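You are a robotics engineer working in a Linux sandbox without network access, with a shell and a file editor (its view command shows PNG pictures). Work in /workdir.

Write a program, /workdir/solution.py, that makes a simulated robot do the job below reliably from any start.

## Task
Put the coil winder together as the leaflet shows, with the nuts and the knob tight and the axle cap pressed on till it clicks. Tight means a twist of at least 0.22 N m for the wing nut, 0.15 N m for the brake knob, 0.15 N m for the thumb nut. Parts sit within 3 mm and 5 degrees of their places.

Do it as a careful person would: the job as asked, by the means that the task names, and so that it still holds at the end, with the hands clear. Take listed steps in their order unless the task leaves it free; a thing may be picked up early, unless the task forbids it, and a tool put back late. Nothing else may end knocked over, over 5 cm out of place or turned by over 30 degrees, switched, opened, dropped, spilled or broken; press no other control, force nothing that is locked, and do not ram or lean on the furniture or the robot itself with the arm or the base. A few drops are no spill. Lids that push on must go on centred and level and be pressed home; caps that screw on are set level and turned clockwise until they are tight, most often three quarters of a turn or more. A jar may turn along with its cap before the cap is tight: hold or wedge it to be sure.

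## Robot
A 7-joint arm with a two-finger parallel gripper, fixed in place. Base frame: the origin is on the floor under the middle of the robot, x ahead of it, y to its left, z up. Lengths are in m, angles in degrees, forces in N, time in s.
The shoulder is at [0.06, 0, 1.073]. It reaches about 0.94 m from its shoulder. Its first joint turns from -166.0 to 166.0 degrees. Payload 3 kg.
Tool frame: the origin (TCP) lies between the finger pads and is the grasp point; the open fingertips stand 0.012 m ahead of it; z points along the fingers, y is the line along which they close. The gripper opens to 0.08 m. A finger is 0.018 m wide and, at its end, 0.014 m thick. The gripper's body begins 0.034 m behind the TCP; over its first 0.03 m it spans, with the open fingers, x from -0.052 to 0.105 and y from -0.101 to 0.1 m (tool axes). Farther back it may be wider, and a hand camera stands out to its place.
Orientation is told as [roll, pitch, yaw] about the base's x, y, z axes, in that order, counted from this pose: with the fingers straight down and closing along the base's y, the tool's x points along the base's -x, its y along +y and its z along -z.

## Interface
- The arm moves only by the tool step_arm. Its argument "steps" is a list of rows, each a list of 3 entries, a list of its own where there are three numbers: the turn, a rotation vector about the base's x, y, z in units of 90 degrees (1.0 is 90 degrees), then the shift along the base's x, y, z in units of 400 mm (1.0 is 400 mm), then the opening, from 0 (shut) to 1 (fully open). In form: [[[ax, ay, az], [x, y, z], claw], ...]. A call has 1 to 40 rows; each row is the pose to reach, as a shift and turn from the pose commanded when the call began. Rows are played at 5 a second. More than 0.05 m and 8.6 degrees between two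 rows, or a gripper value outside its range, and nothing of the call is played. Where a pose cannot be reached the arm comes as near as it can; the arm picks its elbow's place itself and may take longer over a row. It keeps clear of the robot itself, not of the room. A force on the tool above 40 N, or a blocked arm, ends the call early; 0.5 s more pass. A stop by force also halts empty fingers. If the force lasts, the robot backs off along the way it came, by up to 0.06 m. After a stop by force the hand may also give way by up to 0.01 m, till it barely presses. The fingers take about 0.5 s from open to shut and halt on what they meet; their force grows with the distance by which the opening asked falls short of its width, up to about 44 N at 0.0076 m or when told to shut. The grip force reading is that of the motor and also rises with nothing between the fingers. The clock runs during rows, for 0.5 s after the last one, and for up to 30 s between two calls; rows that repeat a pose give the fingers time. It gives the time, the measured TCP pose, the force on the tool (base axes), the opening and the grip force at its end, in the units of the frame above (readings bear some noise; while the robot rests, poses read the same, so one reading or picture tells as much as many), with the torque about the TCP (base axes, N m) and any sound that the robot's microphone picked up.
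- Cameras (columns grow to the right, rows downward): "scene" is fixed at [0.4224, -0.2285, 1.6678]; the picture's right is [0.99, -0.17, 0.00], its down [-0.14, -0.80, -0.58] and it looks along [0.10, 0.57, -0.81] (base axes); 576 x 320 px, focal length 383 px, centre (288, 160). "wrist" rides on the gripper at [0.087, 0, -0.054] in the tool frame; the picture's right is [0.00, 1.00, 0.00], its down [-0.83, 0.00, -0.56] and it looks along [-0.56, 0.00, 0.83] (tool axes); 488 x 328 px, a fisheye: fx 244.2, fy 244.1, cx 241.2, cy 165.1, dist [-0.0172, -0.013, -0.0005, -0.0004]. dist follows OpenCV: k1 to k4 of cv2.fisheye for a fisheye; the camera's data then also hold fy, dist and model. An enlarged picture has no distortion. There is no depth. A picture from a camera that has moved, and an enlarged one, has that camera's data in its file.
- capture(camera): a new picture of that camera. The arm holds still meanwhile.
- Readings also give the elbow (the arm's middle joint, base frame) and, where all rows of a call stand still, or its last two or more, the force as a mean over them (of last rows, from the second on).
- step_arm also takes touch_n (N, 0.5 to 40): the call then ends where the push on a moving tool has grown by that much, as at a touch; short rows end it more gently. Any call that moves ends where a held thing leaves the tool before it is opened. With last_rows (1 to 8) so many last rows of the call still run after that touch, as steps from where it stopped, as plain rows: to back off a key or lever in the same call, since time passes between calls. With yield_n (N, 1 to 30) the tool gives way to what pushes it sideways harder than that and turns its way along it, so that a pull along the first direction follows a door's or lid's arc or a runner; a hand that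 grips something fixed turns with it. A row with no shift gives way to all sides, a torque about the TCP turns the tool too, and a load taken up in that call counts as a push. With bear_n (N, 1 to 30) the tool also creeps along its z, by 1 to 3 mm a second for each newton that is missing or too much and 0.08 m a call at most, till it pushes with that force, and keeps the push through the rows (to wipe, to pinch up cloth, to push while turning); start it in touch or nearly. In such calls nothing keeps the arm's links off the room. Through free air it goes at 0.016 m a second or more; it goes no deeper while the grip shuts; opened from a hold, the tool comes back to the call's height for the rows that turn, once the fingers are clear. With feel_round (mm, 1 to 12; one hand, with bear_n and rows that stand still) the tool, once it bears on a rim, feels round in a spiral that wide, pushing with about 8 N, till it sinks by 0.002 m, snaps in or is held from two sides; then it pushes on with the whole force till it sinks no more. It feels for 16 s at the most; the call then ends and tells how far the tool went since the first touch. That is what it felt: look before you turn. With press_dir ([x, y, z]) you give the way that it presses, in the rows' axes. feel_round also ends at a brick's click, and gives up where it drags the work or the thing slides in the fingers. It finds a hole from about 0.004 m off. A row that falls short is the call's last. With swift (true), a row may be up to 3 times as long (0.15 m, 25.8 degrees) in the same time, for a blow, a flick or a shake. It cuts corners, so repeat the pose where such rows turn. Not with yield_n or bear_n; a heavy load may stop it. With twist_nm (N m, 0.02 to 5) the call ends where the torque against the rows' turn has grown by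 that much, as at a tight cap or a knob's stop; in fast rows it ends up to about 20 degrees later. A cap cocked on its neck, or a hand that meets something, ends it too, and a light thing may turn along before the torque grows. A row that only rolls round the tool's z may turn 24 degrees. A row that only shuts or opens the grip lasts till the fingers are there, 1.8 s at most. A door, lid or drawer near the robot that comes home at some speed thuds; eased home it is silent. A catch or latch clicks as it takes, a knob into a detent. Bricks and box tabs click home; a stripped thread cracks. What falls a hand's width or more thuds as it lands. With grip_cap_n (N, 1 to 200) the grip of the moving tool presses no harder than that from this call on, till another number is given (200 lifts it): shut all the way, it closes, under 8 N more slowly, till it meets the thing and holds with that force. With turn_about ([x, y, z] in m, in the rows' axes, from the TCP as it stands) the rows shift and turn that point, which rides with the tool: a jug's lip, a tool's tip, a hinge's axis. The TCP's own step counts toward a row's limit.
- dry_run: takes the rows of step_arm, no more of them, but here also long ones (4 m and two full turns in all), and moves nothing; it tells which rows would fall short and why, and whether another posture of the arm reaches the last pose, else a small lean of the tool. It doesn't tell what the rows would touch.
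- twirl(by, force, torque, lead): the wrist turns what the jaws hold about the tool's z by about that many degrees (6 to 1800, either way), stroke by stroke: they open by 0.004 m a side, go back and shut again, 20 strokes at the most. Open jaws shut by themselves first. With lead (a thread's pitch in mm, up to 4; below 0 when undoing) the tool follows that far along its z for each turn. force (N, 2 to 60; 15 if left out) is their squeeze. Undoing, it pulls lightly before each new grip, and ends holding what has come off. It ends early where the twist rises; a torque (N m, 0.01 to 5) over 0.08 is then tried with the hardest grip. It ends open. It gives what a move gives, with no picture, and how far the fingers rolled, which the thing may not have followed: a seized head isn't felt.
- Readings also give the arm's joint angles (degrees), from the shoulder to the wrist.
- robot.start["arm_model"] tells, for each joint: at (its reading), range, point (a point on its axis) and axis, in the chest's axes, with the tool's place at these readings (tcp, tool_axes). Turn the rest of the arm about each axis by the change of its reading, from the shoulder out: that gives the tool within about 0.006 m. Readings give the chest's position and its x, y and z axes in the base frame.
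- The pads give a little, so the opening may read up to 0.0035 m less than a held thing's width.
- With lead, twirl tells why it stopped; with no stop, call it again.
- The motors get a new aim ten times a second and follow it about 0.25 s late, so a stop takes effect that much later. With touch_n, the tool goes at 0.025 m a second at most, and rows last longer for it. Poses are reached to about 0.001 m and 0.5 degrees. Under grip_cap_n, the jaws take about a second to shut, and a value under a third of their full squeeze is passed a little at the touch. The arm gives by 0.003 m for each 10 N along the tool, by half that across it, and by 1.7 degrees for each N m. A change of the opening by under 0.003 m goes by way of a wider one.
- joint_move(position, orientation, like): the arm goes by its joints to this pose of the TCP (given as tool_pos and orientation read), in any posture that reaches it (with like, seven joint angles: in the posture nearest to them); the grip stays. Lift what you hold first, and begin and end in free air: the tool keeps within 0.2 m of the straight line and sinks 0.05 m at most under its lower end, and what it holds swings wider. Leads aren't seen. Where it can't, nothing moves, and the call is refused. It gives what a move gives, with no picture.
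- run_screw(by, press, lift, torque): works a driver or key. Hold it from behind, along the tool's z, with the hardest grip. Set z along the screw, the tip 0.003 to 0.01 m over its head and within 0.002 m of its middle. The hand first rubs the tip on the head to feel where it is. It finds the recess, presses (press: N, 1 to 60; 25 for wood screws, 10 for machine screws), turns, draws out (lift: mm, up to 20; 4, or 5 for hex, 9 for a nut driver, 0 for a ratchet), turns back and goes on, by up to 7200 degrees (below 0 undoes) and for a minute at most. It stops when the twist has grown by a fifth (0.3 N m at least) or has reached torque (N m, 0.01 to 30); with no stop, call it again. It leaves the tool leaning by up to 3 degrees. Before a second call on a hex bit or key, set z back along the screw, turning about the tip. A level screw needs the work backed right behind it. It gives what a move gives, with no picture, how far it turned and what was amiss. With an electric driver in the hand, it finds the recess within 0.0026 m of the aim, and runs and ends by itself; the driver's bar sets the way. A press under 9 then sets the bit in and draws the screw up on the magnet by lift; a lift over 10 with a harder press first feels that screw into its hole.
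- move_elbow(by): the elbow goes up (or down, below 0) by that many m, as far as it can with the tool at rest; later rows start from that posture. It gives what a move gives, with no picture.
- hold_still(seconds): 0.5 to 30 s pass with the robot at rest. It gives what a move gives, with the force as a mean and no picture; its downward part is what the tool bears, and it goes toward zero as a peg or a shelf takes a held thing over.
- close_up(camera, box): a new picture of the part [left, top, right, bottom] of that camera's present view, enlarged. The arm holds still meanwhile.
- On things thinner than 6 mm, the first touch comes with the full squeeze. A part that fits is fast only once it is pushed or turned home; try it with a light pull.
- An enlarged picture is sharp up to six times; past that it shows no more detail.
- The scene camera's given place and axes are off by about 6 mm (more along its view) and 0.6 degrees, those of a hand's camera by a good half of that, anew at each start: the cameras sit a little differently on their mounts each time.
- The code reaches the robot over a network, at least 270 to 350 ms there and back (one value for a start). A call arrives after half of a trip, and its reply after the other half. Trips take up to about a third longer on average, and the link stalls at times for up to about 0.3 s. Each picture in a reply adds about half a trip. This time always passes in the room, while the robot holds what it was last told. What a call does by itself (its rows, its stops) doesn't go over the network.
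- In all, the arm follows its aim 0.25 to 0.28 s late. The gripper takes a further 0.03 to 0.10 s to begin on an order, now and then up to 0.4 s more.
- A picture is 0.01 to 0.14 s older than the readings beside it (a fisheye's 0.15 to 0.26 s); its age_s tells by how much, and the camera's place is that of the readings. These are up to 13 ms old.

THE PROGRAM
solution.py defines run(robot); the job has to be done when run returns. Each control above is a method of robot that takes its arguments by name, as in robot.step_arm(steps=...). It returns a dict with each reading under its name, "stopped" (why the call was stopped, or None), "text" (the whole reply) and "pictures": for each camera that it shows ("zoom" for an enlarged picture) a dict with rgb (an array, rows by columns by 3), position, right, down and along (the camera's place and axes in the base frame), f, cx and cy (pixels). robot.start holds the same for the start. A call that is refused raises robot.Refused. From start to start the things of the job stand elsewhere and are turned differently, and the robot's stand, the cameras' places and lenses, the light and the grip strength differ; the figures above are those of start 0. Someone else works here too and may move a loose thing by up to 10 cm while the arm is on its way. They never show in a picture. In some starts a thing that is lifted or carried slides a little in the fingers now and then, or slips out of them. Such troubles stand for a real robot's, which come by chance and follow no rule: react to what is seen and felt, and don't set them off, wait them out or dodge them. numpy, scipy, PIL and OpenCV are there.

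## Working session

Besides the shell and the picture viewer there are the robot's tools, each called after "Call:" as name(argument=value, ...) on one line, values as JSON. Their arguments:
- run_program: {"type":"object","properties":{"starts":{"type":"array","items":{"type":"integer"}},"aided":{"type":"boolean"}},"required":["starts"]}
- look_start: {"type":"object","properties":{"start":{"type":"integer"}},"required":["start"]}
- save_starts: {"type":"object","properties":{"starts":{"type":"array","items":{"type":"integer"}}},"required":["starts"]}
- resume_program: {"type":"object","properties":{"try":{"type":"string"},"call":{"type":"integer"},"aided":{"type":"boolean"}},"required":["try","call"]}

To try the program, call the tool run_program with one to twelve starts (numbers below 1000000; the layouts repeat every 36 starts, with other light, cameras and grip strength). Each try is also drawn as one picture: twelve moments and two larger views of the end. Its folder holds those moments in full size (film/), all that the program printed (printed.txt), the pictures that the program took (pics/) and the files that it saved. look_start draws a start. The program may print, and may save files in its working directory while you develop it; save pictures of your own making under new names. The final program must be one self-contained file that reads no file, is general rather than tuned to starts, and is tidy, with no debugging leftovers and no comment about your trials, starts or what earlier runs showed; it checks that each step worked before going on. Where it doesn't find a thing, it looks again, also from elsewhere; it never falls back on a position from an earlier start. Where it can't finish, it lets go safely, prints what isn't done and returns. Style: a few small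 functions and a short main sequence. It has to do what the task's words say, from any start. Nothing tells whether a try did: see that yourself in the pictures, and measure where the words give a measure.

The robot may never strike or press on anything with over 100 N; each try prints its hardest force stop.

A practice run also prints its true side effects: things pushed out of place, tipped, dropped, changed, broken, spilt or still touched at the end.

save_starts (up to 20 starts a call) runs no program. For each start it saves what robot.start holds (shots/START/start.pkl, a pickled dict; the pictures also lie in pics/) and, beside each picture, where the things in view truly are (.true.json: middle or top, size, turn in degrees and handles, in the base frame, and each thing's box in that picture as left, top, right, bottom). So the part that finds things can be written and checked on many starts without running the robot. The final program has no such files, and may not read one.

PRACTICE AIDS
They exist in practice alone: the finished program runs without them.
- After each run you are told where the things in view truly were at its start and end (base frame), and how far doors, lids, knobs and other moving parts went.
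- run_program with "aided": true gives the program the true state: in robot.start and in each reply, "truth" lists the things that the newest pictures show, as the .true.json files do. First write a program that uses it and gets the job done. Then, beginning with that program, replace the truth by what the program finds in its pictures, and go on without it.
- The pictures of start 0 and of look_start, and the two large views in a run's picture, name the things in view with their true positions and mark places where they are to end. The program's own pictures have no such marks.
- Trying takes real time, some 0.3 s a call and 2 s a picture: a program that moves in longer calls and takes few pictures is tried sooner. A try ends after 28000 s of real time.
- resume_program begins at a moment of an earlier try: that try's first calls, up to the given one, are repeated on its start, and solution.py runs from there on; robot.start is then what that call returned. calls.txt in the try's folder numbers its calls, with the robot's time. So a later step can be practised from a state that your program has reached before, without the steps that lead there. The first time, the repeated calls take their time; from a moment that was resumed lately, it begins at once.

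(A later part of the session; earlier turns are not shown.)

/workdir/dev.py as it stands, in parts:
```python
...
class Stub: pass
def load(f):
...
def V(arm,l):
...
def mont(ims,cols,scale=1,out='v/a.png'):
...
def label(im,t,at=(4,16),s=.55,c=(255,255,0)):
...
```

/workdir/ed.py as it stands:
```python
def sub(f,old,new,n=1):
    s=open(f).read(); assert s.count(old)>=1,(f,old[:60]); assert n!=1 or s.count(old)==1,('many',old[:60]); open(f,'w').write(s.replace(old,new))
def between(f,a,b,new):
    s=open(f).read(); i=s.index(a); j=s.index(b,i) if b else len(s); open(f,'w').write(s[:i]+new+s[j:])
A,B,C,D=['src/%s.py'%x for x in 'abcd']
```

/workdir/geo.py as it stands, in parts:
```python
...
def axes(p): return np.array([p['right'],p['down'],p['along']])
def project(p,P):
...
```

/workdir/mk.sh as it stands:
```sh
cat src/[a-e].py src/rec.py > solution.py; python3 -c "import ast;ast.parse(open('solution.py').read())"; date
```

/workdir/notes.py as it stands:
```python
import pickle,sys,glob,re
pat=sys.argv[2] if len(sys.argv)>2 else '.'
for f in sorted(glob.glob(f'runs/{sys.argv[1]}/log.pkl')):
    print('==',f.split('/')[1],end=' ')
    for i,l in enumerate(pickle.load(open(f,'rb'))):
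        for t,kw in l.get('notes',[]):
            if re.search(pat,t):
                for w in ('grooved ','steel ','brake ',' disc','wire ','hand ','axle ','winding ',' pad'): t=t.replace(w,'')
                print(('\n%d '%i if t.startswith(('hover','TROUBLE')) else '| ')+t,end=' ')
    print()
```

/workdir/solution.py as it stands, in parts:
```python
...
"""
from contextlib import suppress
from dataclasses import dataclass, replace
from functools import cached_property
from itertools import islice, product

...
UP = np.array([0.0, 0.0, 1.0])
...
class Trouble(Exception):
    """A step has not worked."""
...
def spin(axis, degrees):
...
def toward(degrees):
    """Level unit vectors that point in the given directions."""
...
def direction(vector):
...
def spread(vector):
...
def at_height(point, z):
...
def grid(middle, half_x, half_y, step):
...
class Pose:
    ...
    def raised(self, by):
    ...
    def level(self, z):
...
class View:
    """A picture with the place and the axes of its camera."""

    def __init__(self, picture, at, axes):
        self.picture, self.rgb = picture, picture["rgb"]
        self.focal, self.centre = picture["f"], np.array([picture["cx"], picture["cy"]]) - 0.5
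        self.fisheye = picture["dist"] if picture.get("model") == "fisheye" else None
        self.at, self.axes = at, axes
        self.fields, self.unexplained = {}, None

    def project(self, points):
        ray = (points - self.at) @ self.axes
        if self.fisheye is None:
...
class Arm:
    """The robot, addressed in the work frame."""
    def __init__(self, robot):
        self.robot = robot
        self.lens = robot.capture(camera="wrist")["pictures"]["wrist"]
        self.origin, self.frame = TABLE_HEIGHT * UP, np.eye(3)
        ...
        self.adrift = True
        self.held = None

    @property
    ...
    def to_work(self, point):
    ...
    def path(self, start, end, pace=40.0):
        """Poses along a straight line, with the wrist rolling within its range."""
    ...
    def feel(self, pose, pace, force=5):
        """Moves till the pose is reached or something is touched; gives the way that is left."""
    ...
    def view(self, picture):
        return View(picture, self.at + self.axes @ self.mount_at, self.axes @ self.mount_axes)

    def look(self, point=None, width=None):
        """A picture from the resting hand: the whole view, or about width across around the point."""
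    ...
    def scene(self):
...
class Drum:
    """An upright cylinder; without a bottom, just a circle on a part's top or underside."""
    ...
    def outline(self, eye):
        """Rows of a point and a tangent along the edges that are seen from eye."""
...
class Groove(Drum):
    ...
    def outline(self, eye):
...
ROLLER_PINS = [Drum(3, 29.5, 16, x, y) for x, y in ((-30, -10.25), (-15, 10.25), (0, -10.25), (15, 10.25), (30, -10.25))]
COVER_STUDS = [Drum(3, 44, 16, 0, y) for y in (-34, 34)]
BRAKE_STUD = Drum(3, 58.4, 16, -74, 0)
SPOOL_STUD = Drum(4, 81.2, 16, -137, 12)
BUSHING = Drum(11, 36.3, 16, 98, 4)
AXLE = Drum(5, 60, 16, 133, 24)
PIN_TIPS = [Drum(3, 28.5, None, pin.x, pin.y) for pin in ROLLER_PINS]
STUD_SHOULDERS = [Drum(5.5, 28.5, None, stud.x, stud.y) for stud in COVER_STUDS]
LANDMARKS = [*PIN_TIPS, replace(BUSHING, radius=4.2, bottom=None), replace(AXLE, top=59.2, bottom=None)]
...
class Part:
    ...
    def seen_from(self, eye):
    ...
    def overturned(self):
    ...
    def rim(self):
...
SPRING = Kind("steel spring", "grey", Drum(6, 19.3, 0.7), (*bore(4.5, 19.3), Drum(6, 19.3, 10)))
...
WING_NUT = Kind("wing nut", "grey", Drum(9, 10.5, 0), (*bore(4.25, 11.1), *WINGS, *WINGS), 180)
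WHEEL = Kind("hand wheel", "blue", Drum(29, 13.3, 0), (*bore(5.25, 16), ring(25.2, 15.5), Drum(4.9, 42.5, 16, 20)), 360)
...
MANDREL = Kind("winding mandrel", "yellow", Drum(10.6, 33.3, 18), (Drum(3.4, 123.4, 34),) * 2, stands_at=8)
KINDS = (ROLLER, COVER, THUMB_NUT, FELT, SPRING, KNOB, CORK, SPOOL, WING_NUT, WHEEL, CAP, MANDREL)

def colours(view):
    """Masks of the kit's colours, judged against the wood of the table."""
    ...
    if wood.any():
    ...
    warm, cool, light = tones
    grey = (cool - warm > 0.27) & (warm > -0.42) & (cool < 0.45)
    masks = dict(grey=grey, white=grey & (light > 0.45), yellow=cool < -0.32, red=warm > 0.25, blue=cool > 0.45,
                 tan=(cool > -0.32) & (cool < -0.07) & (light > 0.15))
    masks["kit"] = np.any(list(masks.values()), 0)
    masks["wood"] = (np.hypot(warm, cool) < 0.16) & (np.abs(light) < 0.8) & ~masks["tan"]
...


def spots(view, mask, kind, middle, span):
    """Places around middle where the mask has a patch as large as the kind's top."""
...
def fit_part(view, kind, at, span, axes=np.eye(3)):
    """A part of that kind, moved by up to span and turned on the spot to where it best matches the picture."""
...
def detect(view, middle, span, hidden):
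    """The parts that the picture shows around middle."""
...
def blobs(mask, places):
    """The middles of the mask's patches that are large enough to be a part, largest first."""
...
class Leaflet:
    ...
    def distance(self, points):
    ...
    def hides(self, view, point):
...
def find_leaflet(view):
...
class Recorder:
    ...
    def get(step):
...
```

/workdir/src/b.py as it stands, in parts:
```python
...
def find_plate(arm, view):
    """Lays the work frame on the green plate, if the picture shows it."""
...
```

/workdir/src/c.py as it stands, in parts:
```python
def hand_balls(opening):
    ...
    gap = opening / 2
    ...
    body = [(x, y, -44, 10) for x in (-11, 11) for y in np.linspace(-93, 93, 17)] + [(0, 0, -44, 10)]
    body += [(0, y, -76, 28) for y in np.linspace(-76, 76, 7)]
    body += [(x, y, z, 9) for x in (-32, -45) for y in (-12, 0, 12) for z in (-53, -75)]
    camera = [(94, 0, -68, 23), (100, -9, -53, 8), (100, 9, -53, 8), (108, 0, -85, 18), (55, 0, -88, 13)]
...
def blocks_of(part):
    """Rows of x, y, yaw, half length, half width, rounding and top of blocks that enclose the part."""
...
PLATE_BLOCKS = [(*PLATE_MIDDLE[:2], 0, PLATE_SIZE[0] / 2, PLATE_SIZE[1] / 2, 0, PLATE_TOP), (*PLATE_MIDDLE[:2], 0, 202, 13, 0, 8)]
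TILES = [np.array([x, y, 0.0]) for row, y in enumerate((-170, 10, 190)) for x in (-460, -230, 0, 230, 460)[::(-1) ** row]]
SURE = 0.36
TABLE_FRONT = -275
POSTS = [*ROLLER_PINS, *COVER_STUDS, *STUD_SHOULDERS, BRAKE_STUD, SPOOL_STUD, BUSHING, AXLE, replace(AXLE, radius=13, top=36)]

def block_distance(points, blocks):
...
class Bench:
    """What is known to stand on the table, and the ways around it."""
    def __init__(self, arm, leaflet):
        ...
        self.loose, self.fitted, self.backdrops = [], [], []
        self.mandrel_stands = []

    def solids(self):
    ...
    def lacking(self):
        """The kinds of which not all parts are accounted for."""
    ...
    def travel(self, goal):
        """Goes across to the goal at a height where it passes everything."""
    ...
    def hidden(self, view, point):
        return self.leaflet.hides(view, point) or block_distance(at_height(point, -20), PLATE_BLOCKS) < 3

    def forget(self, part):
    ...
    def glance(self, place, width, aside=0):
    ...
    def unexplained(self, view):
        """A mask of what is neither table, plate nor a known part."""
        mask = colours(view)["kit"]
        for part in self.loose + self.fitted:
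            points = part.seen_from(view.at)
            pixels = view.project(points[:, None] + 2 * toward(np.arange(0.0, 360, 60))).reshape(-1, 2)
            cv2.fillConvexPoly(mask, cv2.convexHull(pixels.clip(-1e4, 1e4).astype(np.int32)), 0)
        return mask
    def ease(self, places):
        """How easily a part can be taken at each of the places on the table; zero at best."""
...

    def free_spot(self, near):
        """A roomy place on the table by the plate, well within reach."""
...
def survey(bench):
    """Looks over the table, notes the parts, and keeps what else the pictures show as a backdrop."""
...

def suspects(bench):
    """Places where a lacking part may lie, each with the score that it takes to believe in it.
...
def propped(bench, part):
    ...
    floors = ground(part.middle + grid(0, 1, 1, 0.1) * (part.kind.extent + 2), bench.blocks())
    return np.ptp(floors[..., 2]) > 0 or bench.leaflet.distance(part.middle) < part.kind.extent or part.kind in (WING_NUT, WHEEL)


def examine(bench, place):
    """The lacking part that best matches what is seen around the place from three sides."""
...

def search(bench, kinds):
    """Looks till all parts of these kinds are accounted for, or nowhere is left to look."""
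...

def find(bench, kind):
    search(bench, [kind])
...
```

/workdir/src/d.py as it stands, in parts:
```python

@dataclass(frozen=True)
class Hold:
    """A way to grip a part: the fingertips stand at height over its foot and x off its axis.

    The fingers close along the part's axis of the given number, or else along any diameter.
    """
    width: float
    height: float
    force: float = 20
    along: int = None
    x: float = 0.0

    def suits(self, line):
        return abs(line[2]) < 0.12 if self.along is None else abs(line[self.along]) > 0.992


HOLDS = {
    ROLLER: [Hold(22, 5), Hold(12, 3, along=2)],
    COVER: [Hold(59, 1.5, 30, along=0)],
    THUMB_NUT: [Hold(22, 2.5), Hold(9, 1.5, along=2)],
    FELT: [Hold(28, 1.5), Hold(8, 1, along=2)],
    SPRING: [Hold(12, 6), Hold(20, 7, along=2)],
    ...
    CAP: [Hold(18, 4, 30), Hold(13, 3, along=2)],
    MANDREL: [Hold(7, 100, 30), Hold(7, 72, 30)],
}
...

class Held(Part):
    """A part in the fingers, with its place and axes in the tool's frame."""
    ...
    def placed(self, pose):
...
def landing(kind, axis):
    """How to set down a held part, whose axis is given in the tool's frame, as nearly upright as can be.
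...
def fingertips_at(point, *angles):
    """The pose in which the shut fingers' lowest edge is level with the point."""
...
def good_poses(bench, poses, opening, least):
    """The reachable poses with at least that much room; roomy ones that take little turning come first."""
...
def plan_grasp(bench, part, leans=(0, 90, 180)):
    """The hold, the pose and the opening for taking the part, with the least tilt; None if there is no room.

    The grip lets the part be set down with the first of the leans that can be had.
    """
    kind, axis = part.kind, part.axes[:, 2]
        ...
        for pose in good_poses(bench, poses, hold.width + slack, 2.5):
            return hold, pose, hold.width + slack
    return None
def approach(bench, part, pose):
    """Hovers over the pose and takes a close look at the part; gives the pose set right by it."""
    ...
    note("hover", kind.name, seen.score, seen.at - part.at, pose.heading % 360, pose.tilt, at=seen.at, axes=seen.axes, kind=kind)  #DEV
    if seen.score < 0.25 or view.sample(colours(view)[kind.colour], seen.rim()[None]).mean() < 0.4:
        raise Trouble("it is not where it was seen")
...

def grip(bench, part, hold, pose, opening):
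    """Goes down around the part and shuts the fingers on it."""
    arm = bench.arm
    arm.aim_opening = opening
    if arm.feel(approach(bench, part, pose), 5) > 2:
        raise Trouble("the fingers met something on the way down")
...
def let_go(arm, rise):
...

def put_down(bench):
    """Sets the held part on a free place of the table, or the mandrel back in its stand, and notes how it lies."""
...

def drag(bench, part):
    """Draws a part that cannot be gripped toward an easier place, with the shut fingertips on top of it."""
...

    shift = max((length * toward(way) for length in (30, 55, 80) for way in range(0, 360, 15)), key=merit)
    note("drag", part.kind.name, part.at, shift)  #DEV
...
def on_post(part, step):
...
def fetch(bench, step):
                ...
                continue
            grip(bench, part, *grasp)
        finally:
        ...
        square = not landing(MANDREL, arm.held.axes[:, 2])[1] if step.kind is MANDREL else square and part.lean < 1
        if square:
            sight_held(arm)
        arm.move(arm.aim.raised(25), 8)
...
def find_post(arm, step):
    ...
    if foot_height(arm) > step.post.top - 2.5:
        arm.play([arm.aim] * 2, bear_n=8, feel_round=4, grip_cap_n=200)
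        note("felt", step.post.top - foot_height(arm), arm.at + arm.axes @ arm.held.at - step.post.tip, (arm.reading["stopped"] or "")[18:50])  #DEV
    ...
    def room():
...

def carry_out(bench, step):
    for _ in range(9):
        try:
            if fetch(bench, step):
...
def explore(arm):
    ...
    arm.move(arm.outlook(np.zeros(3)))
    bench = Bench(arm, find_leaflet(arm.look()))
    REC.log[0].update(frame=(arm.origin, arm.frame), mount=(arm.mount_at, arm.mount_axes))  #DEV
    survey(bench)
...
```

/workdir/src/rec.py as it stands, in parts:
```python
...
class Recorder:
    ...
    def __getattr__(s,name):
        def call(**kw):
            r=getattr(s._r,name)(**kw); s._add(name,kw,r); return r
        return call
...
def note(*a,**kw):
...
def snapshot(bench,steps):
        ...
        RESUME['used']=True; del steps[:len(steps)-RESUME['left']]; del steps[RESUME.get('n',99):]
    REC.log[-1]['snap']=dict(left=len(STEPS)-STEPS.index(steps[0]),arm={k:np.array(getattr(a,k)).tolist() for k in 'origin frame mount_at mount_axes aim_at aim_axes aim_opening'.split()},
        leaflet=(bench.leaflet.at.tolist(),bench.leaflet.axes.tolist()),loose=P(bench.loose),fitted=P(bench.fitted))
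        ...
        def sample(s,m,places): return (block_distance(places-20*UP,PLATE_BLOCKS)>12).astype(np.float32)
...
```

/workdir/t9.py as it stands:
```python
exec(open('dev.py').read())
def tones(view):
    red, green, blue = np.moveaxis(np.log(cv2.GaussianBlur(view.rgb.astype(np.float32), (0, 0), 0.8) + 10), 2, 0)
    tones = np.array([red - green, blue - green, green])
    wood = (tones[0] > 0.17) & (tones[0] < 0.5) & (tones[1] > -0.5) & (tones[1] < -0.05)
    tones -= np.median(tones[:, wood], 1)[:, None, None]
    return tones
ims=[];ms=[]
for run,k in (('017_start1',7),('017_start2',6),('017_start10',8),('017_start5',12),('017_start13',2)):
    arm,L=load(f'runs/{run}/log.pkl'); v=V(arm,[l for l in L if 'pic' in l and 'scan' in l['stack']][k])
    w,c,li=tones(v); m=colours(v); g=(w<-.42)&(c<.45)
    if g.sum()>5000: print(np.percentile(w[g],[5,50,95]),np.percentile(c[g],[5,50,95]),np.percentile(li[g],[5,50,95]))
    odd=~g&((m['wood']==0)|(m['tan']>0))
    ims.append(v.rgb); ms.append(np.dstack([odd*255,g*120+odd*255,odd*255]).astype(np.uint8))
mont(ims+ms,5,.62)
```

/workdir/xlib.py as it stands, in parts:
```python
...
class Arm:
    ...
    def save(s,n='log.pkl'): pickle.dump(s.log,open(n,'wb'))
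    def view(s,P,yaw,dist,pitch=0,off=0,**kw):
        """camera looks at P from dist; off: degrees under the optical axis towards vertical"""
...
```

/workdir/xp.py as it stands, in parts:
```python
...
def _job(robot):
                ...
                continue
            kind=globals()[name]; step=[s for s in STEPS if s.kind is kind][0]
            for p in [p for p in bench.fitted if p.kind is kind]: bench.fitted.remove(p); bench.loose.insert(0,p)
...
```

```bash
cd /workdir && cat > /tmp/a.py <<'E'
exec(open('dev.py').read())
ims=[]; R=[]
for s in sorted(map(int,os.listdir('shots'))):
    S=pickle.load(open(f'shots/{s}/start.pkl','rb')); im=S['pictures']['wrist']['rgb']
    r=Stub(); r.capture=lambda camera:S; r.hold_still=lambda seconds:S; arm=Arm(r); ok=find_plate(arm,arm.scene()); v=arm.view(S['pictures']['wrist'])
    P=grid(np.array([0,-150,0.]),500,70,5); c=v.sample(v.rgb,P).reshape(-1,3); c=c[c.sum(1)>0]; m=np.median(c,0); t=np.log(m+10)
    R.append((s,ok,t[0]-t[1],t[2]-t[1],t[1])); ims.append(label(cv2.resize(im,(146,98),interpolation=cv2.INTER_AREA),str(s),s=.4,at=(2,11)))
R=np.array(R); print('plate not found',R[R[:,1]==0,0])
for j,n in ((2,'warm'),(3,'cool'),(4,'light')):
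    o=R[np.argsort(R[:,j])]; print(n,[(int(x[0]),round(float(x[j]),2)) for x in o[:5]],np.median(R[:,j]).round(2),[(int(x[0]),round(float(x[j]),2)) for x in o[-5:]])
mont([ims[i] for i in np.argsort(R[:,4])],10)
E
python3 /tmp/a.py
```

```text
plate not found []
warm [(83, 0.21), (6, 0.22), (91, 0.23), (80, 0.24), (73, 0.24)] 0.3 [(79, 0.37), (13, 0.37), (18, 0.37), (75, 0.38), (14, 0.39)]
cool [(3, -0.41), (13, -0.36), (108, -0.36), (75, -0.35), (18, -0.33)] -0.24 [(112, -0.17), (6, -0.16), (53, -0.16), (7, -0.16), (73, -0.12)]
light [(44, 4.16), (53, 4.23), (111, 4.28), (10, 4.3), (116, 4.3)] 4.49 [(46, 4.71), (17, 4.72), (12, 4.77), (82, 4.81), (14, 4.82)]
```

View /workdir/v/a.png

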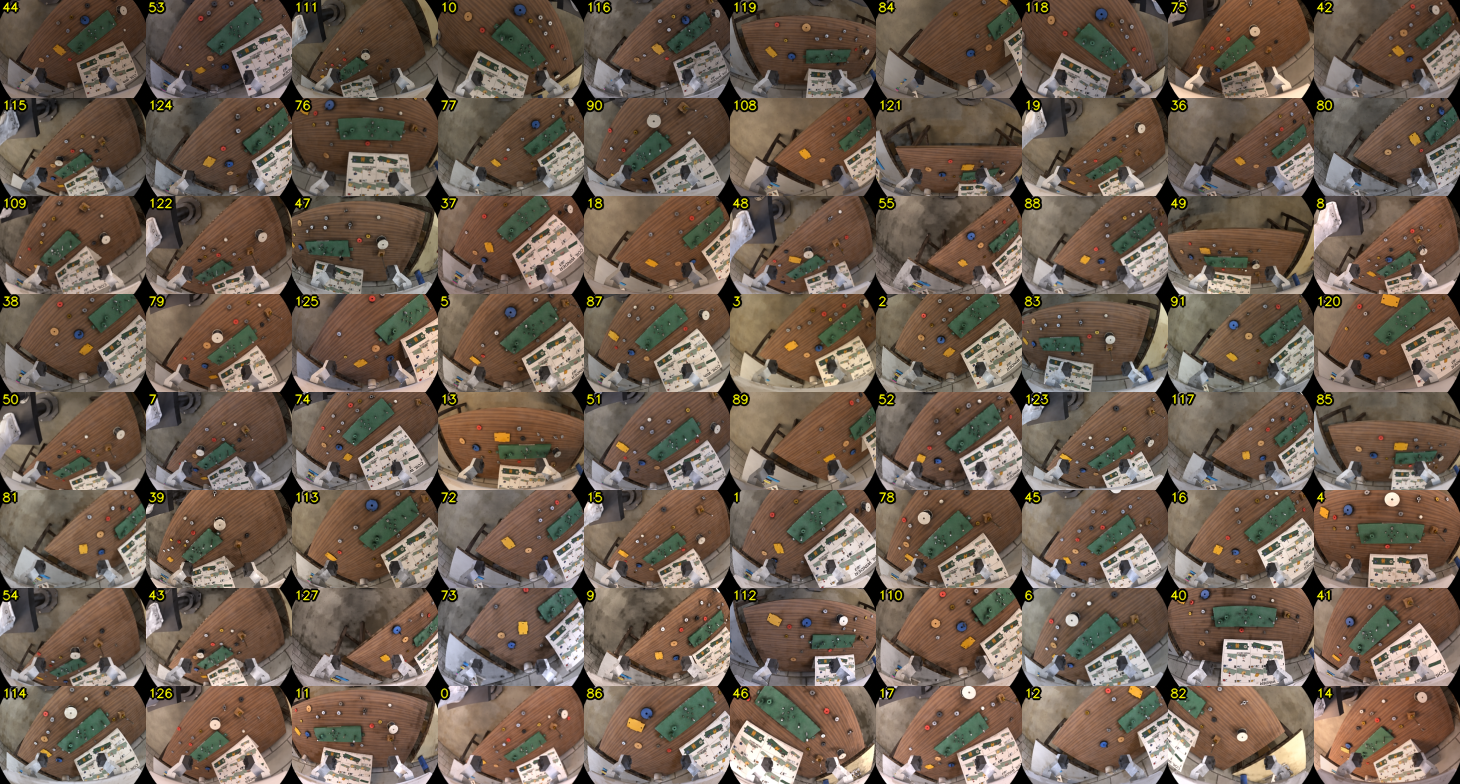

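```bash
cd /workdir && cat > t13.py <<'E'
exec(open('dev.py').read())
K={k.name:k for k in KINDS}; R=[]
def tones(v):
    red, green, blue = np.moveaxis(np.log(cv2.GaussianBlur(v.rgb.astype(np.float32), (0, 0), 0.8) + 10), 2, 0)
    t = np.array([red - green, blue - green, green]); w=(t[0] > 0.17) & (t[0] < 0.5) & (t[1] > -0.5) & (t[1] < -0.05)
    return t-np.median(t[:,w],1)[:,None,None]
seen=set()
for f in sorted(glob.glob('runs/02[13]_*/log.pkl')+glob.glob('runs/017_start15/log.pkl'))[::-1]:
    s=int(f.split('start')[1][:-8])
    if s in seen: continue
    seen.add(s); arm,L=load(f); T={}
    S=[l for l in L if 'pic' in l and 'survey' in l['stack']]
    for l in L[:S[-1]['i']]:
        for t in l['r'].get('truth',[]):
            if t['name'] in K: T[(t['name'],*np.round(t['centre'],2))]=Part(K[t['name']],at_height(arm.to_work(1000*np.array(t['centre'])),K[t['name']].stands_at),np.eye(3))
    lf=find_leaflet(V(arm,[l for l in L if l['name']=='capture' and l['stack'][-2:]==['explore','look']][0]))
    for tile,l in zip(TILES,S):
        v=V(arm,l); t=tones(v)
        for p in T.values():
            u=v.project(p.face)
            if 30<u.min() and u.max()<458 and not lf.hides(v,p.face): R.append((s,KINDS.index(p.kind),*[np.median(v.sample(x,(p.face+(p.rim()-p.face)*.85)[None])) for x in t]))
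        if tile[1]<100 and abs(tile[0])<400:
            P=grid(tile,80,80,20).reshape(-1,3); P=P[block_distance(P,PLATE_BLOCKS+[b for p in T.values() for b in blocks_of(p)])>35]
            if len(P): R+=[(s,12,*c) for c in np.array([v.sample(x,P[None])[0] for x in t]).T]
R=np.array(R); np.save('data/col.npy',R)
E
python3 t13.py; cat > /tmp/b.py <<'E'
exec(open('dev.py').read())
R=np.load('data/col.npy'); C=[(150,150,150),(255,200,0),(160,120,0),(255,0,0),(0,255,0),(60,60,60),(255,120,200),(0,200,200),(0,120,0),(0,0,255),(160,0,200),(255,100,0),(120,70,40)]
im=np.full((560,1300,3),255,np.uint8)
for ox,(i,j),sx,sy in ((330,(2,3),420,270),(1000,(2,4),420,230)):
    for g in np.arange(-1,1.01,.2):
        if abs(g*sx)<310: cv2.line(im,(int(ox+g*sx),0),(int(ox+g*sx),560),(220,220,220)); cv2.putText(im,f'{g:.1f}',(int(ox+g*sx),555),0,.35,(0,0,0))
        cv2.line(im,(ox-310,int(290-g*sy)),(ox+290,int(290-g*sy)),(220,220,220)); cv2.putText(im,f'{g:.1f}',(ox-325,int(290-g*sy)),0,.35,(0,0,0))
    for r in R[np.argsort(-R[:,1])]: cv2.circle(im,(int(ox+r[i]*sx),int(290-r[j]*sy)),1 if r[1]==12 else 4 if r[0]==14 else 2,C[int(r[1])],1 if r[0]==14 else -1)
for k,c in zip(KINDS,C): cv2.putText(im,k.name,(510,14+13*KINDS.index(k)),0,.4,c)
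mont([im],1)
E
python3 /tmp/b.py
```

```text
Traceback (most recent call last):
  File "/workdir/t13.py", line 13, in <module>
    for l in L[:S[-1]['i']]:
                ~^^^^
IndexError: list index out of range
Traceback (most recent call last):
  File "/tmp/b.py", line 2, in <module>
    R=np.load('data/col.npy'); C=[(150,150,150),(255,200,0),(160,120,0),(255,0,0),(0,255,0),(60,60,60),(255,120,200),(0,200,200),(0,120,0),(0,0,255),(160,0,200),(255,100,0),(120,70,40)]
FileNotFoundError: [Errno 2] No such file or directory: 'data/col.npy'
```

View /workdir/v/a.png

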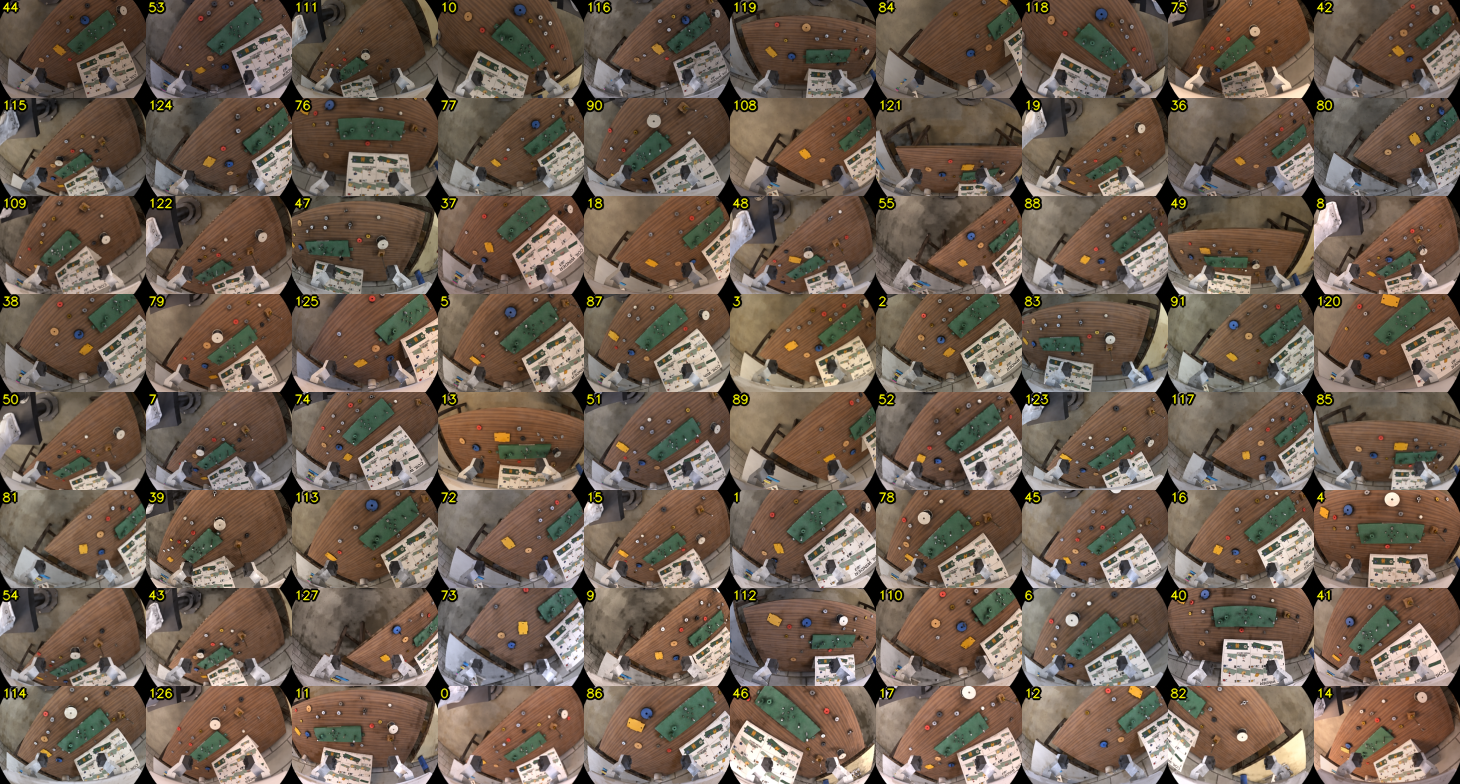

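```bash
cd /workdir && sed -i "s/+glob.glob('runs\/017_start15\/log.pkl')//" t13.py && python3 t13.py && python3 /tmp/b.py && echo ok
```

```text
ok
```

View /workdir/v/a.png

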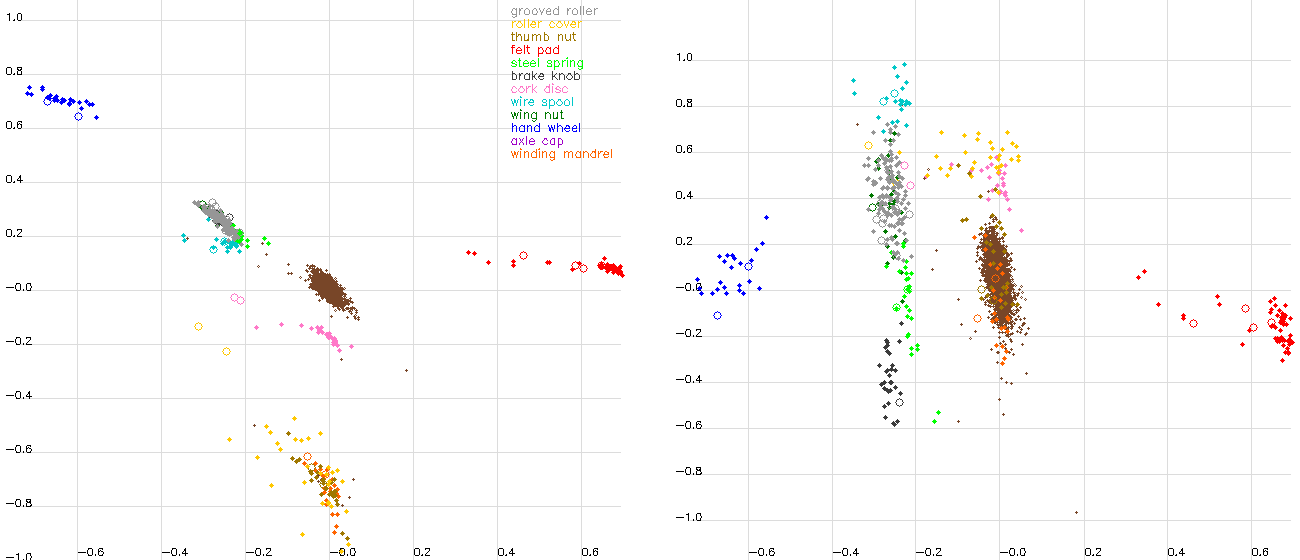

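```bash
cd /workdir && cat > /tmp/e.py <<'E'
from ed import *
between(B,"    masks = dict(grey=grey",'    masks["kit"]','''    pale_gold = (warm + cool < -0.09) & (warm > -0.45) & (cool < 0.1) & (light > 0.2)
    masks = dict(grey=grey, white=grey & (light > 0.4), red=warm > 0.25, blue=cool > 0.45,
                 yellow=(cool < -0.32) | pale_gold & (warm + cool < -0.33), tan=pale_gold & (cool > -0.32))
''')
sub(D,"if seen.score < 0.25 or view.sample(colours(view)[kind.colour], seen.rim()[None]).mean() < 0.4:","if seen.score < (0.25 if view.sample(colours(view)[kind.colour], seen.rim()[None]).mean() > 0.4 else 0.5):")
E
python3 -c "import sys;sys.path.insert(0,'.');exec(open('/tmp/e.py').read())"; cat > t14.py <<'E'
# offline survey on logs
exec(open('dev.py').read())
def G(b,v): v.unexplained=b.unexplained(v); return v
def resurvey(f):
    arm,L=load(f); S=[l for l in L if 'pic' in l and 'survey' in l['stack']]
    lf=find_leaflet(V(arm,[l for l in L if l['name']=='capture' and l['stack'][-2:]==['explore','look']][0]))
    b=Bench(arm,lf); it=iter(S); b.glance=lambda *a:G(b,V(arm,next(it))); survey(b); return arm,L,S,b
E
cat > /tmp/a.py <<'E'
exec(open('t14.py').read())
arm,L,S,b=resurvey('runs/023_start14/log.pkl'); print(len(b.loose),[k.name for k in b.lacking()],b.leaflet.at)
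at=at_height(arm.to_work(np.array([268,772,750.])),0); print(at); ims=[]
for l in S:
    v=V(arm,l); u=v.project(at).astype(int)
    if 20<u.min() and u.max()<468:
        p=fit_part(v,SPRING,at,5); print(l['i'],p.score,b.hidden(v,at),spots(v,colours(v)['grey'],SPRING,at,20)); u=u.clip(50,437)
        for im in (v.rgb,(colours(v)['kit']*255).astype(np.uint8)): ims.append(cv2.resize(im[u[1]-50:u[1]+50,u[0]-50:u[0]+50],None,fx=2.4,fy=2.4))
for l in [l for l in L if 'pic' in l and 'suspects' in l['stack']][:15]:
    v=V(arm,l)
    for tile,before,clutter in b.backdrops:
        if np.linalg.norm(before.at-v.at)<5 and np.abs(before.axes-v.axes).max()<.03:
            places=grid(tile,180,180,2); fresh=v.sample(b.unexplained(v),places)*before.sample(1-clutter,places)
            B=[p for p in blobs(fresh,places) if not b.leaflet.hides(v,p)]
            if B:
                print(l['i'],tile[:2],[p[:2].round() for p in B]); u=v.project(B[0]).astype(int).clip(50,437)
                for im in (v.rgb,(colours(v)['kit']*255).astype(np.uint8),before.rgb,(clutter*255).astype(np.uint8)): ims.append(cv2.resize(im[u[1]-50:u[1]+50,u[0]-50:u[0]+50],None,fx=2.4,fy=2.4))
mont(ims[:12],6)
print([(l['i'],n[:50]) for l in L[:270] for n,_ in l.get('notes',[]) if n.startswith('stray')])
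E
python3 /tmp/a.py
```

```text
17 ['steel spring'] [-39.41 161.29   0.  ]
[-358.62  157.17    0.  ]
82 0.3466542481634936 False [[-356.62  153.17    0.  ]]
87 0.2717389144783973 False [[-356.62  155.17    0.  ]]
137 [  0. 190.] [array([ 0., 34.])]
[(150, 'stray steel spring 0.53 [ 0.6 37.2 10.6] 9.68 [ 0.'), (205, 'stray cork disc 0.34 [519.4 308.2 23.9] 90.0 [533.'), (224, 'stray roller cover 1.05 [ 229.4 -133.5 0. ] 0.0 [ '), (238, 'stray cork disc 0.13 [132.6 23.6 51. ] 0.0 [99. 47'), (262, 'stray cork disc 0.71 [331.8 -39.2 0. ] 0.0 [328.4 ')]
```

View /workdir/v/a.png

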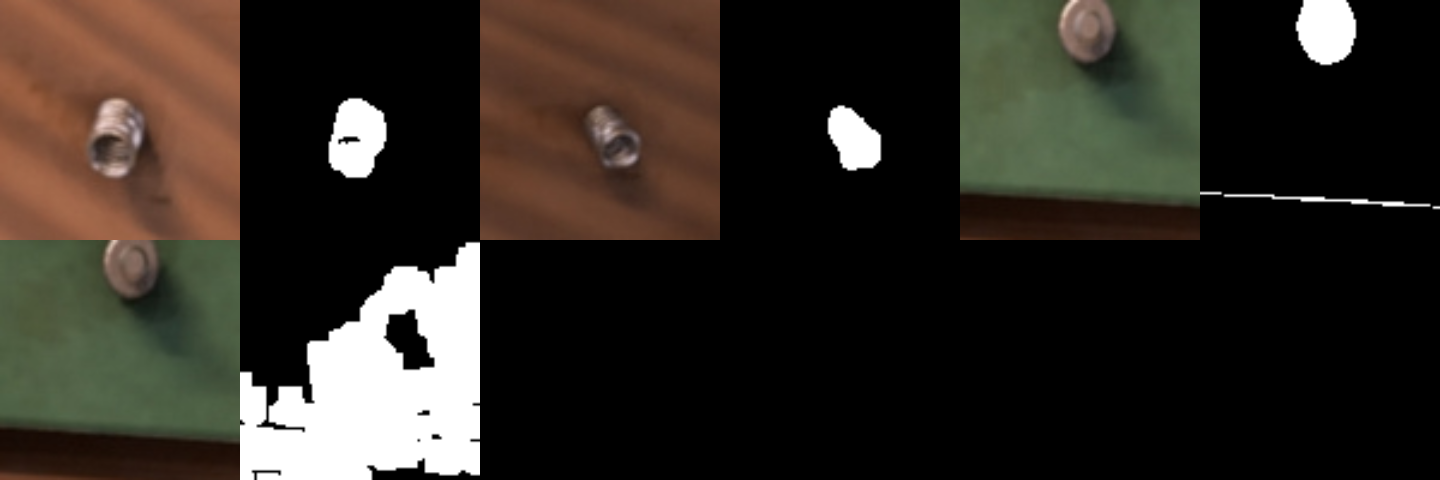

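```bash
cd /workdir && cat > /tmp/e.py <<'E'
from ed import *
sub(A,'''    """A picture with the place and the axes of its camera."""

    def __init__(self, picture, at, axes):
        self.picture, self.rgb = picture, picture["rgb"]''','''    """A picture with the place and the axes of its camera, and the hue that the table has in it."""

    def __init__(self, picture, at, axes, wood=None):
        self.picture, self.rgb, self.wood = picture, picture["rgb"], wood''')
sub(A,"self.axes @ self.mount_axes)","self.axes @ self.mount_axes, self.wood)")
sub(A,"        self.held = None\n","        self.held = self.wood = None\n")
between(B,"def colours","    grey = (cool",'''def tones(view):
    """Warmth, coolness and lightness of each pixel."""
    red, green, blue = np.moveaxis(np.log(cv2.GaussianBlur(view.rgb.astype(np.float32), (0, 0), 0.8) + 10), 2, 0)
    return np.dstack([red - green, blue - green, green])


def table_tone(view):
    seen = view.sample(tones(view), grid(np.array([0.0, -130, 0]), 250, 60, 5))
    return np.median(seen[seen[..., 2] > 0], 0)


def colours(view):
    """Masks of the kit's colours, judged against the wood of the table."""
    seen = tones(view)
    wood = np.vstack([seen[spread(seen - view.wood) < 0.09], view.wood])
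    warm, cool, light = np.moveaxis(seen - np.median(wood, 0), 2, 0)
''')
sub(D,'''    bench = Bench(arm, find_leaflet(arm.look()))
''','''    overview = arm.look()
    arm.wood = overview.wood = table_tone(overview)
    bench = Bench(arm, find_leaflet(overview))
''')
sub('src/rec.py',"aim_at aim_axes aim_opening'","aim_at aim_axes aim_opening wood'")
sub('dev.py',"    return arm,L\n","""    O=[l for l in L if l['name']=='capture' and l['stack'][-2:]==['explore','look']]
    arm.wood=table_tone(V(arm,O[0])) if O else np.array([.3,-.24,4.5])
    return arm,L
""")
sub(B,"STUD_SHOULDERS = [Drum(5.5, 28.5, None,","STUD_SHOULDERS = [Drum(5.5, 28.5, 16,")
sub(C,"POSTS = [*ROLLER_PINS, *COVER_STUDS, *STUD_SHOULDERS, BRAKE_STUD, SPOOL_STUD, BUSHING, AXLE, replace(AXLE, radius=13, top=36)]",
 "STEEL_POSTS = [*ROLLER_PINS, *COVER_STUDS, *STUD_SHOULDERS, BRAKE_STUD, SPOOL_STUD, AXLE]\nPOSTS = [*STEEL_POSTS, BUSHING, replace(AXLE, radius=13, top=36)]")
between(C,"        for part in self.loose + self.fitted:\n            points = part.seen","            cv2.fillConvexPoly",'''        known = [(part.seen_from(view.at), 2) for part in self.loose + self.fitted]
        for points, margin in known + [(post.outline(view.at)[:, :3], 0.7) for post in STEEL_POSTS]:
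            pixels = view.project(points[:, None] + margin * toward(np.arange(0.0, 360, 60))).reshape(-1, 2)
''')
between(C,"    def free_spot","def suspects",'''    def free_spots(self):
        """Roomy places on the table by the plate, well within reach; those used before count for less."""
        places = grid(np.array([0.0, -70, 0]), 340, 130, 10).reshape(-1, 3)
        merit = self.ease(places) - 0.02 * spread(places - self.arm.at)
        for _ in range(5):
            self.used_spots.append(places[np.argmax(merit - 12 * sum(spread(places - spot) < 60 for spot in self.used_spots))])
            yield self.used_spots[-1]


def survey(bench):
    """Looks over the table, notes the parts, and keeps what else the pictures show as a backdrop."""
    views = [bench.glance(tile, 310) for tile in TILES]
    parts = [part for tile, view in zip(TILES, views) for part in detect(view, tile, 220, bench.hidden)]
    for part in sorted(parts, key=lambda part: (part.score < SURE, -part.evidence)):
        if block_distance(at_height(part.at, 0), bench.solids()) > 0.5 * part.kind.body.radius:
            if part.score >= SURE:
                bench.loose.append(part)
            elif part.kind in bench.lacking():
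                discover(bench, part.at, 0.6)
    for tile, view in zip(TILES, views):
        bench.backdrops.append((tile, view, cv2.dilate(bench.unexplained(view), None, iterations=3)))


''')
sub(C,"self.mandrel_stands = []","self.mandrel_stands, self.used_spots = [], []")
between(C,"def search(","def find(",'''def discover(bench, place, least):
    """Notes the lacking part that lies around the place, if one scores enough; tells whether one did."""
    try:
        part = examine(bench, place)
    except Trouble:
        return False
    if part.score > least:
        bench.loose.insert(0, part)
    return part.score > least


def search(bench, kinds):
    """Looks till all parts of these kinds are accounted for, or nowhere is left to look."""
    places, tried = suspects(bench), []
    while set(kinds) & set(bench.lacking()) and (suspect := next(places, None)):
        if all(spread(suspect[0] - other) > 25 for other in tried) and not discover(bench, *suspect):
            tried.append(suspect[0])


''')
sub(A,"from contextlib import suppress\n","")
sub(C,'''    return np.ptp(floors[..., 2]) > 0 or bench.leaflet.distance(part.middle) < part.kind.extent or part.kind in (WING_NUT, WHEEL)
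''','''    by_itself = part.kind is WING_NUT or part.kind is WHEEL and part.lean > 90
    return by_itself or np.ptp(floors[..., 2]) > 0 or bench.leaflet.distance(part.middle) < part.kind.extent
''')
sub(C,"return self.leaflet.hides(view, point) or block","return point[1] < TABLE_FRONT or self.leaflet.hides(view, point) or block")
sub(D,"MANDREL: [Hold(7, 100, 30), Hold(7, 72, 30)]","MANDREL: [Hold(7, 72, 40), Hold(7, 56, 40), Hold(7, 100, 30)]")
sub(D,'''class Held(Part):''','''@dataclass
class Grasp:
    part: Part
    hold: Hold
    pose: Pose
    opening: float

    @property
    def square(self):
        """Whether the part can be fitted as it is held this way."""
        kind = self.part.kind
        if kind is MANDREL:
            return landing(kind, self.part.axes[:, 2] @ self.pose.axes)[1] == 0
        return self.part.upright and self.hold is HOLDS[kind][0] and self.pose.tilt == 0


class Held(Part):''')
sub(D,'''    """The hold, the pose and the opening for taking the part, with the least tilt; None if there is no room.

    The grip lets the part be set down with the first of the leans that can be had.
    """''','''    """The grasp with the least tilt that lets the part be set down with the first lean that can be had; or None."""''')
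sub(D,"return hold, pose, hold.width + slack","return Grasp(part, hold, pose, hold.width + slack)")
sub(D,'''def grip(bench, part, hold, pose, opening):
    """Goes down around the part and shuts the fingers on it."""
    arm = bench.arm
    arm.aim_opening = opening
    if arm.feel(approach(bench, part, pose), 5) > 2:''','''def grip(bench, grasp):
    """Goes down around the part and shuts the fingers on it."""
    arm, part, hold = bench.arm, grasp.part, grasp.hold
    arm.aim_opening = grasp.opening
    if arm.feel(approach(bench, part, grasp.pose), 5) > 2:''')
between(D,"def put_down","def drag",'''def resting_poses(bench, spots):
    """Poses that set the held part down on one of the spots."""
    arm = bench.arm
    for spot in spots:
        poses = [arm.held.pose(spot, heading) for heading in range(0, 360, 15)]
        lowest = max(poses[0].at[2], fingertips_at(1.5 * UP, 0, poses[0].tilt).at[2])
        yield from good_poses(bench, [pose.level(lowest) for pose in poses], arm.opening + 8, 1.5)


def gains(bench, part, lean):
    """Tells whether a part that is set down like this could then be taken with a better grip."""
    grasp = plan_grasp(bench, part, [max(lean - 90, 0)])
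    return grasp and (grasp.square or not part.upright)


def put_down(bench):
    """Sets the held part on a free place of the table, or the mandrel back in its stand, and notes how it lies."""
    arm, held = bench.arm, bench.arm.held
    lean = landing(held.kind, held.axes[:, 2])[1]
    stands = resting_poses(bench, bench.mandrel_stands * (held.kind is MANDREL and not lean))
    useful = (pose for pose in resting_poses(bench, bench.free_spots()) if gains(bench, held.placed(pose), lean))
    for pose in islice(chain(stands, useful, resting_poses(bench, bench.free_spots())), 4):
        bench.travel(pose.raised(30))
        if arm.feel(pose.raised(10), 4) < 2:
            break
    else:
        raise Trouble("there is no room to put it down")
    arm.feel(pose.raised(-4), 1, 3)
    part = held.placed(pose)
    spot = at_height(part.middle, 0)
    note("down", held.kind.name, spot, pose.tilt, lean, arm.at - pose.at)  #DEV
    let_go(arm, 45)
    if part.upright:
        bench.loose.insert(0, Part(part.kind, spot + part.kind.stands_at * UP, spin("z", direction(part.axes[:, 0]))))
    elif (seen := examine(bench, spot)).score > SURE:
        mistaken = not seen.kind.period and seen.axes[:, 2] @ part.axes[:, 2] < -0.1
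        bench.loose.insert(0, seen.overturned() if mistaken else seen)


''')
sub(A,"import islice, product","import chain, islice, product")
sub(D,'''    shift = max((length * toward(way) for length in (30, 55, 80) for way''','''    lengths = (30, 55, 80) if part.upright else (30, 55, 80, 140, 220)
    shift = max((length * toward(way) for length in lengths for way''')
between(D,"            grip(bench, part, *grasp)","        if square:\n            sight",'''            grip(bench, grasp)
        finally:
            bench.forget(part)
        if grasp.square and on_post(part, step):
            return False
        square = grasp.square and (part.lean < 1 or step.kind is MANDREL)
''')
sub(D,"bear_n=8, feel_round=4, grip_cap_n=200)","bear_n=8, press_dir=[0, 0, -1], feel_round=4, grip_cap_n=200)")
sub(D,"def carry_out(bench, step):\n","def carry_out(bench, step):\n    bench.used_spots.clear()\n")
sub(C,"    body += [(0, y, -76, 28) for y in np.linspace(-76, 76, 7)]\n","    body += [(0, y, -76, 30) for y in np.linspace(-78, 78, 7)]\n")
sub('xp.py',"            kind=globals()[name];","            bench.used_spots.clear(); kind=globals()[name];")
sub('src/rec.py',"            r=getattr(s._r,name)(**kw);","            assert _tm.time()-s.t0<4200,'too long'\n            r=getattr(s._r,name)(**kw);")
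E
python3 -c "import sys;sys.path.insert(0,'.');exec(open('/tmp/e.py').read())"; sh mk.sh; python3 notes.py '023_start12' 'DRY' | cut -c1-300;  cat > /tmp/a.py <<'E'
exec(open('t14.py').read())
def discover(b,p,l): print('doubt',p.round(),end=' ')
for f in sys.argv[1:]:
    arm,L,S,b=resurvey(f'runs/{f}/log.pkl'); print(f,arm.wood,len(b.loose),[k.name for k in b.lacking()],b.leaflet.at.round(),np.round([l['snap']['leaflet'][0] for l in L if 'snap' in l][:1]),[(p.kind.name,round(float(p.score),2)) for p in b.loose if p.score<.4])
E
python3 /tmp/a.py 023_start14 023_start12 023_start3 023_start7 021_start10 021_start6 021_start8 & python3 /tmp/a.py 021_start13 021_start5 021_start9 021_start11 023_start0 023_start4 023_start1; wait
```

```text
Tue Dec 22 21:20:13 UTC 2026
== 023_start12 
021_start13 [ 0.37 -0.36  4.54] 18 [] [-26. 186.   0.] [[-26. 186.   0.]] [('winding mandrel', 0.4)]
021_start5 [ 0.32 -0.28  4.3 ] 18 [] [-40. 142.   0.] [[-41. 142.   0.]] []
021_start9 [ 0.32 -0.26  4.44] 18 [] [ 20. 143.   0.] [] [('steel spring', 0.38)]
021_start11 [ 0.33 -0.23  4.5 ] 18 [] [-63. 180.   0.] [] []
023_start0 [ 0.36 -0.24  4.66] 18 [] [ 12. 180.   0.] [[ 12. 180.   0.]] []
023_start4 [ 0.35 -0.28  4.51] 18 [] [-74. 172.   0.] [[-74. 172.   0.]] []
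023_start1 [ 0.29 -0.21  4.52] 18 [] [ 30. 136.   0.] [[ 30. 136.   0.]] [('winding mandrel', 0.39), ('steel spring', 0.38)]
doubt [-358.  158.    0.] doubt [-359.  157.    0.] doubt [-439.   74.    0.] 023_start14 [ 0.44 -0.33  4.47] 17 ['steel spring'] [-39. 161.   0.] [[-39. 161.   0.]] []
023_start12 [ 0.27 -0.2   4.74] 18 [] [-98. 162.   0.] [[-98. 162.   0.]] []
023_start3 [ 0.33 -0.37  4.5 ] 18 [] [121. 149.   0.] [[121. 149.   0.]] [('steel spring', 0.39)]
023_start7 [ 0.26 -0.17  4.43] 18 [] [ 66. 139.   0.] [[ 66. 139.   0.]] []
021_start10 [ 0.28 -0.27  4.17] 18 [] [-33. 168.   0.] [[-33. 168.   0.]] []
021_start6 [ 0.22 -0.17  4.57] 18 [] [  7. 148.   0.] [] []
021_start8 [ 0.34 -0.25  4.49] 18 [] [ 43. 176.   0.] [] []
```

```bash
cd /workdir && python3 xp.py 36:flip/THUMB_NUT,do/5-6,drop/MANDREL 1:flip/KNOB,do/8-11,drop/MANDREL 2:flip/CAP,do/15-16,drop/MANDREL,drop/MANDREL 4:drop/MANDREL,drop/MANDREL,drop/MANDREL 73:drop/WING_NUT,drop/WING_NUT,drop/COVER,drop/CORK,drop/WING_NUT 82:drop/COVER,drop/WHEEL,drop/MANDREL,drop/WING_NUT
```

```text
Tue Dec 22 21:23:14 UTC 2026
```

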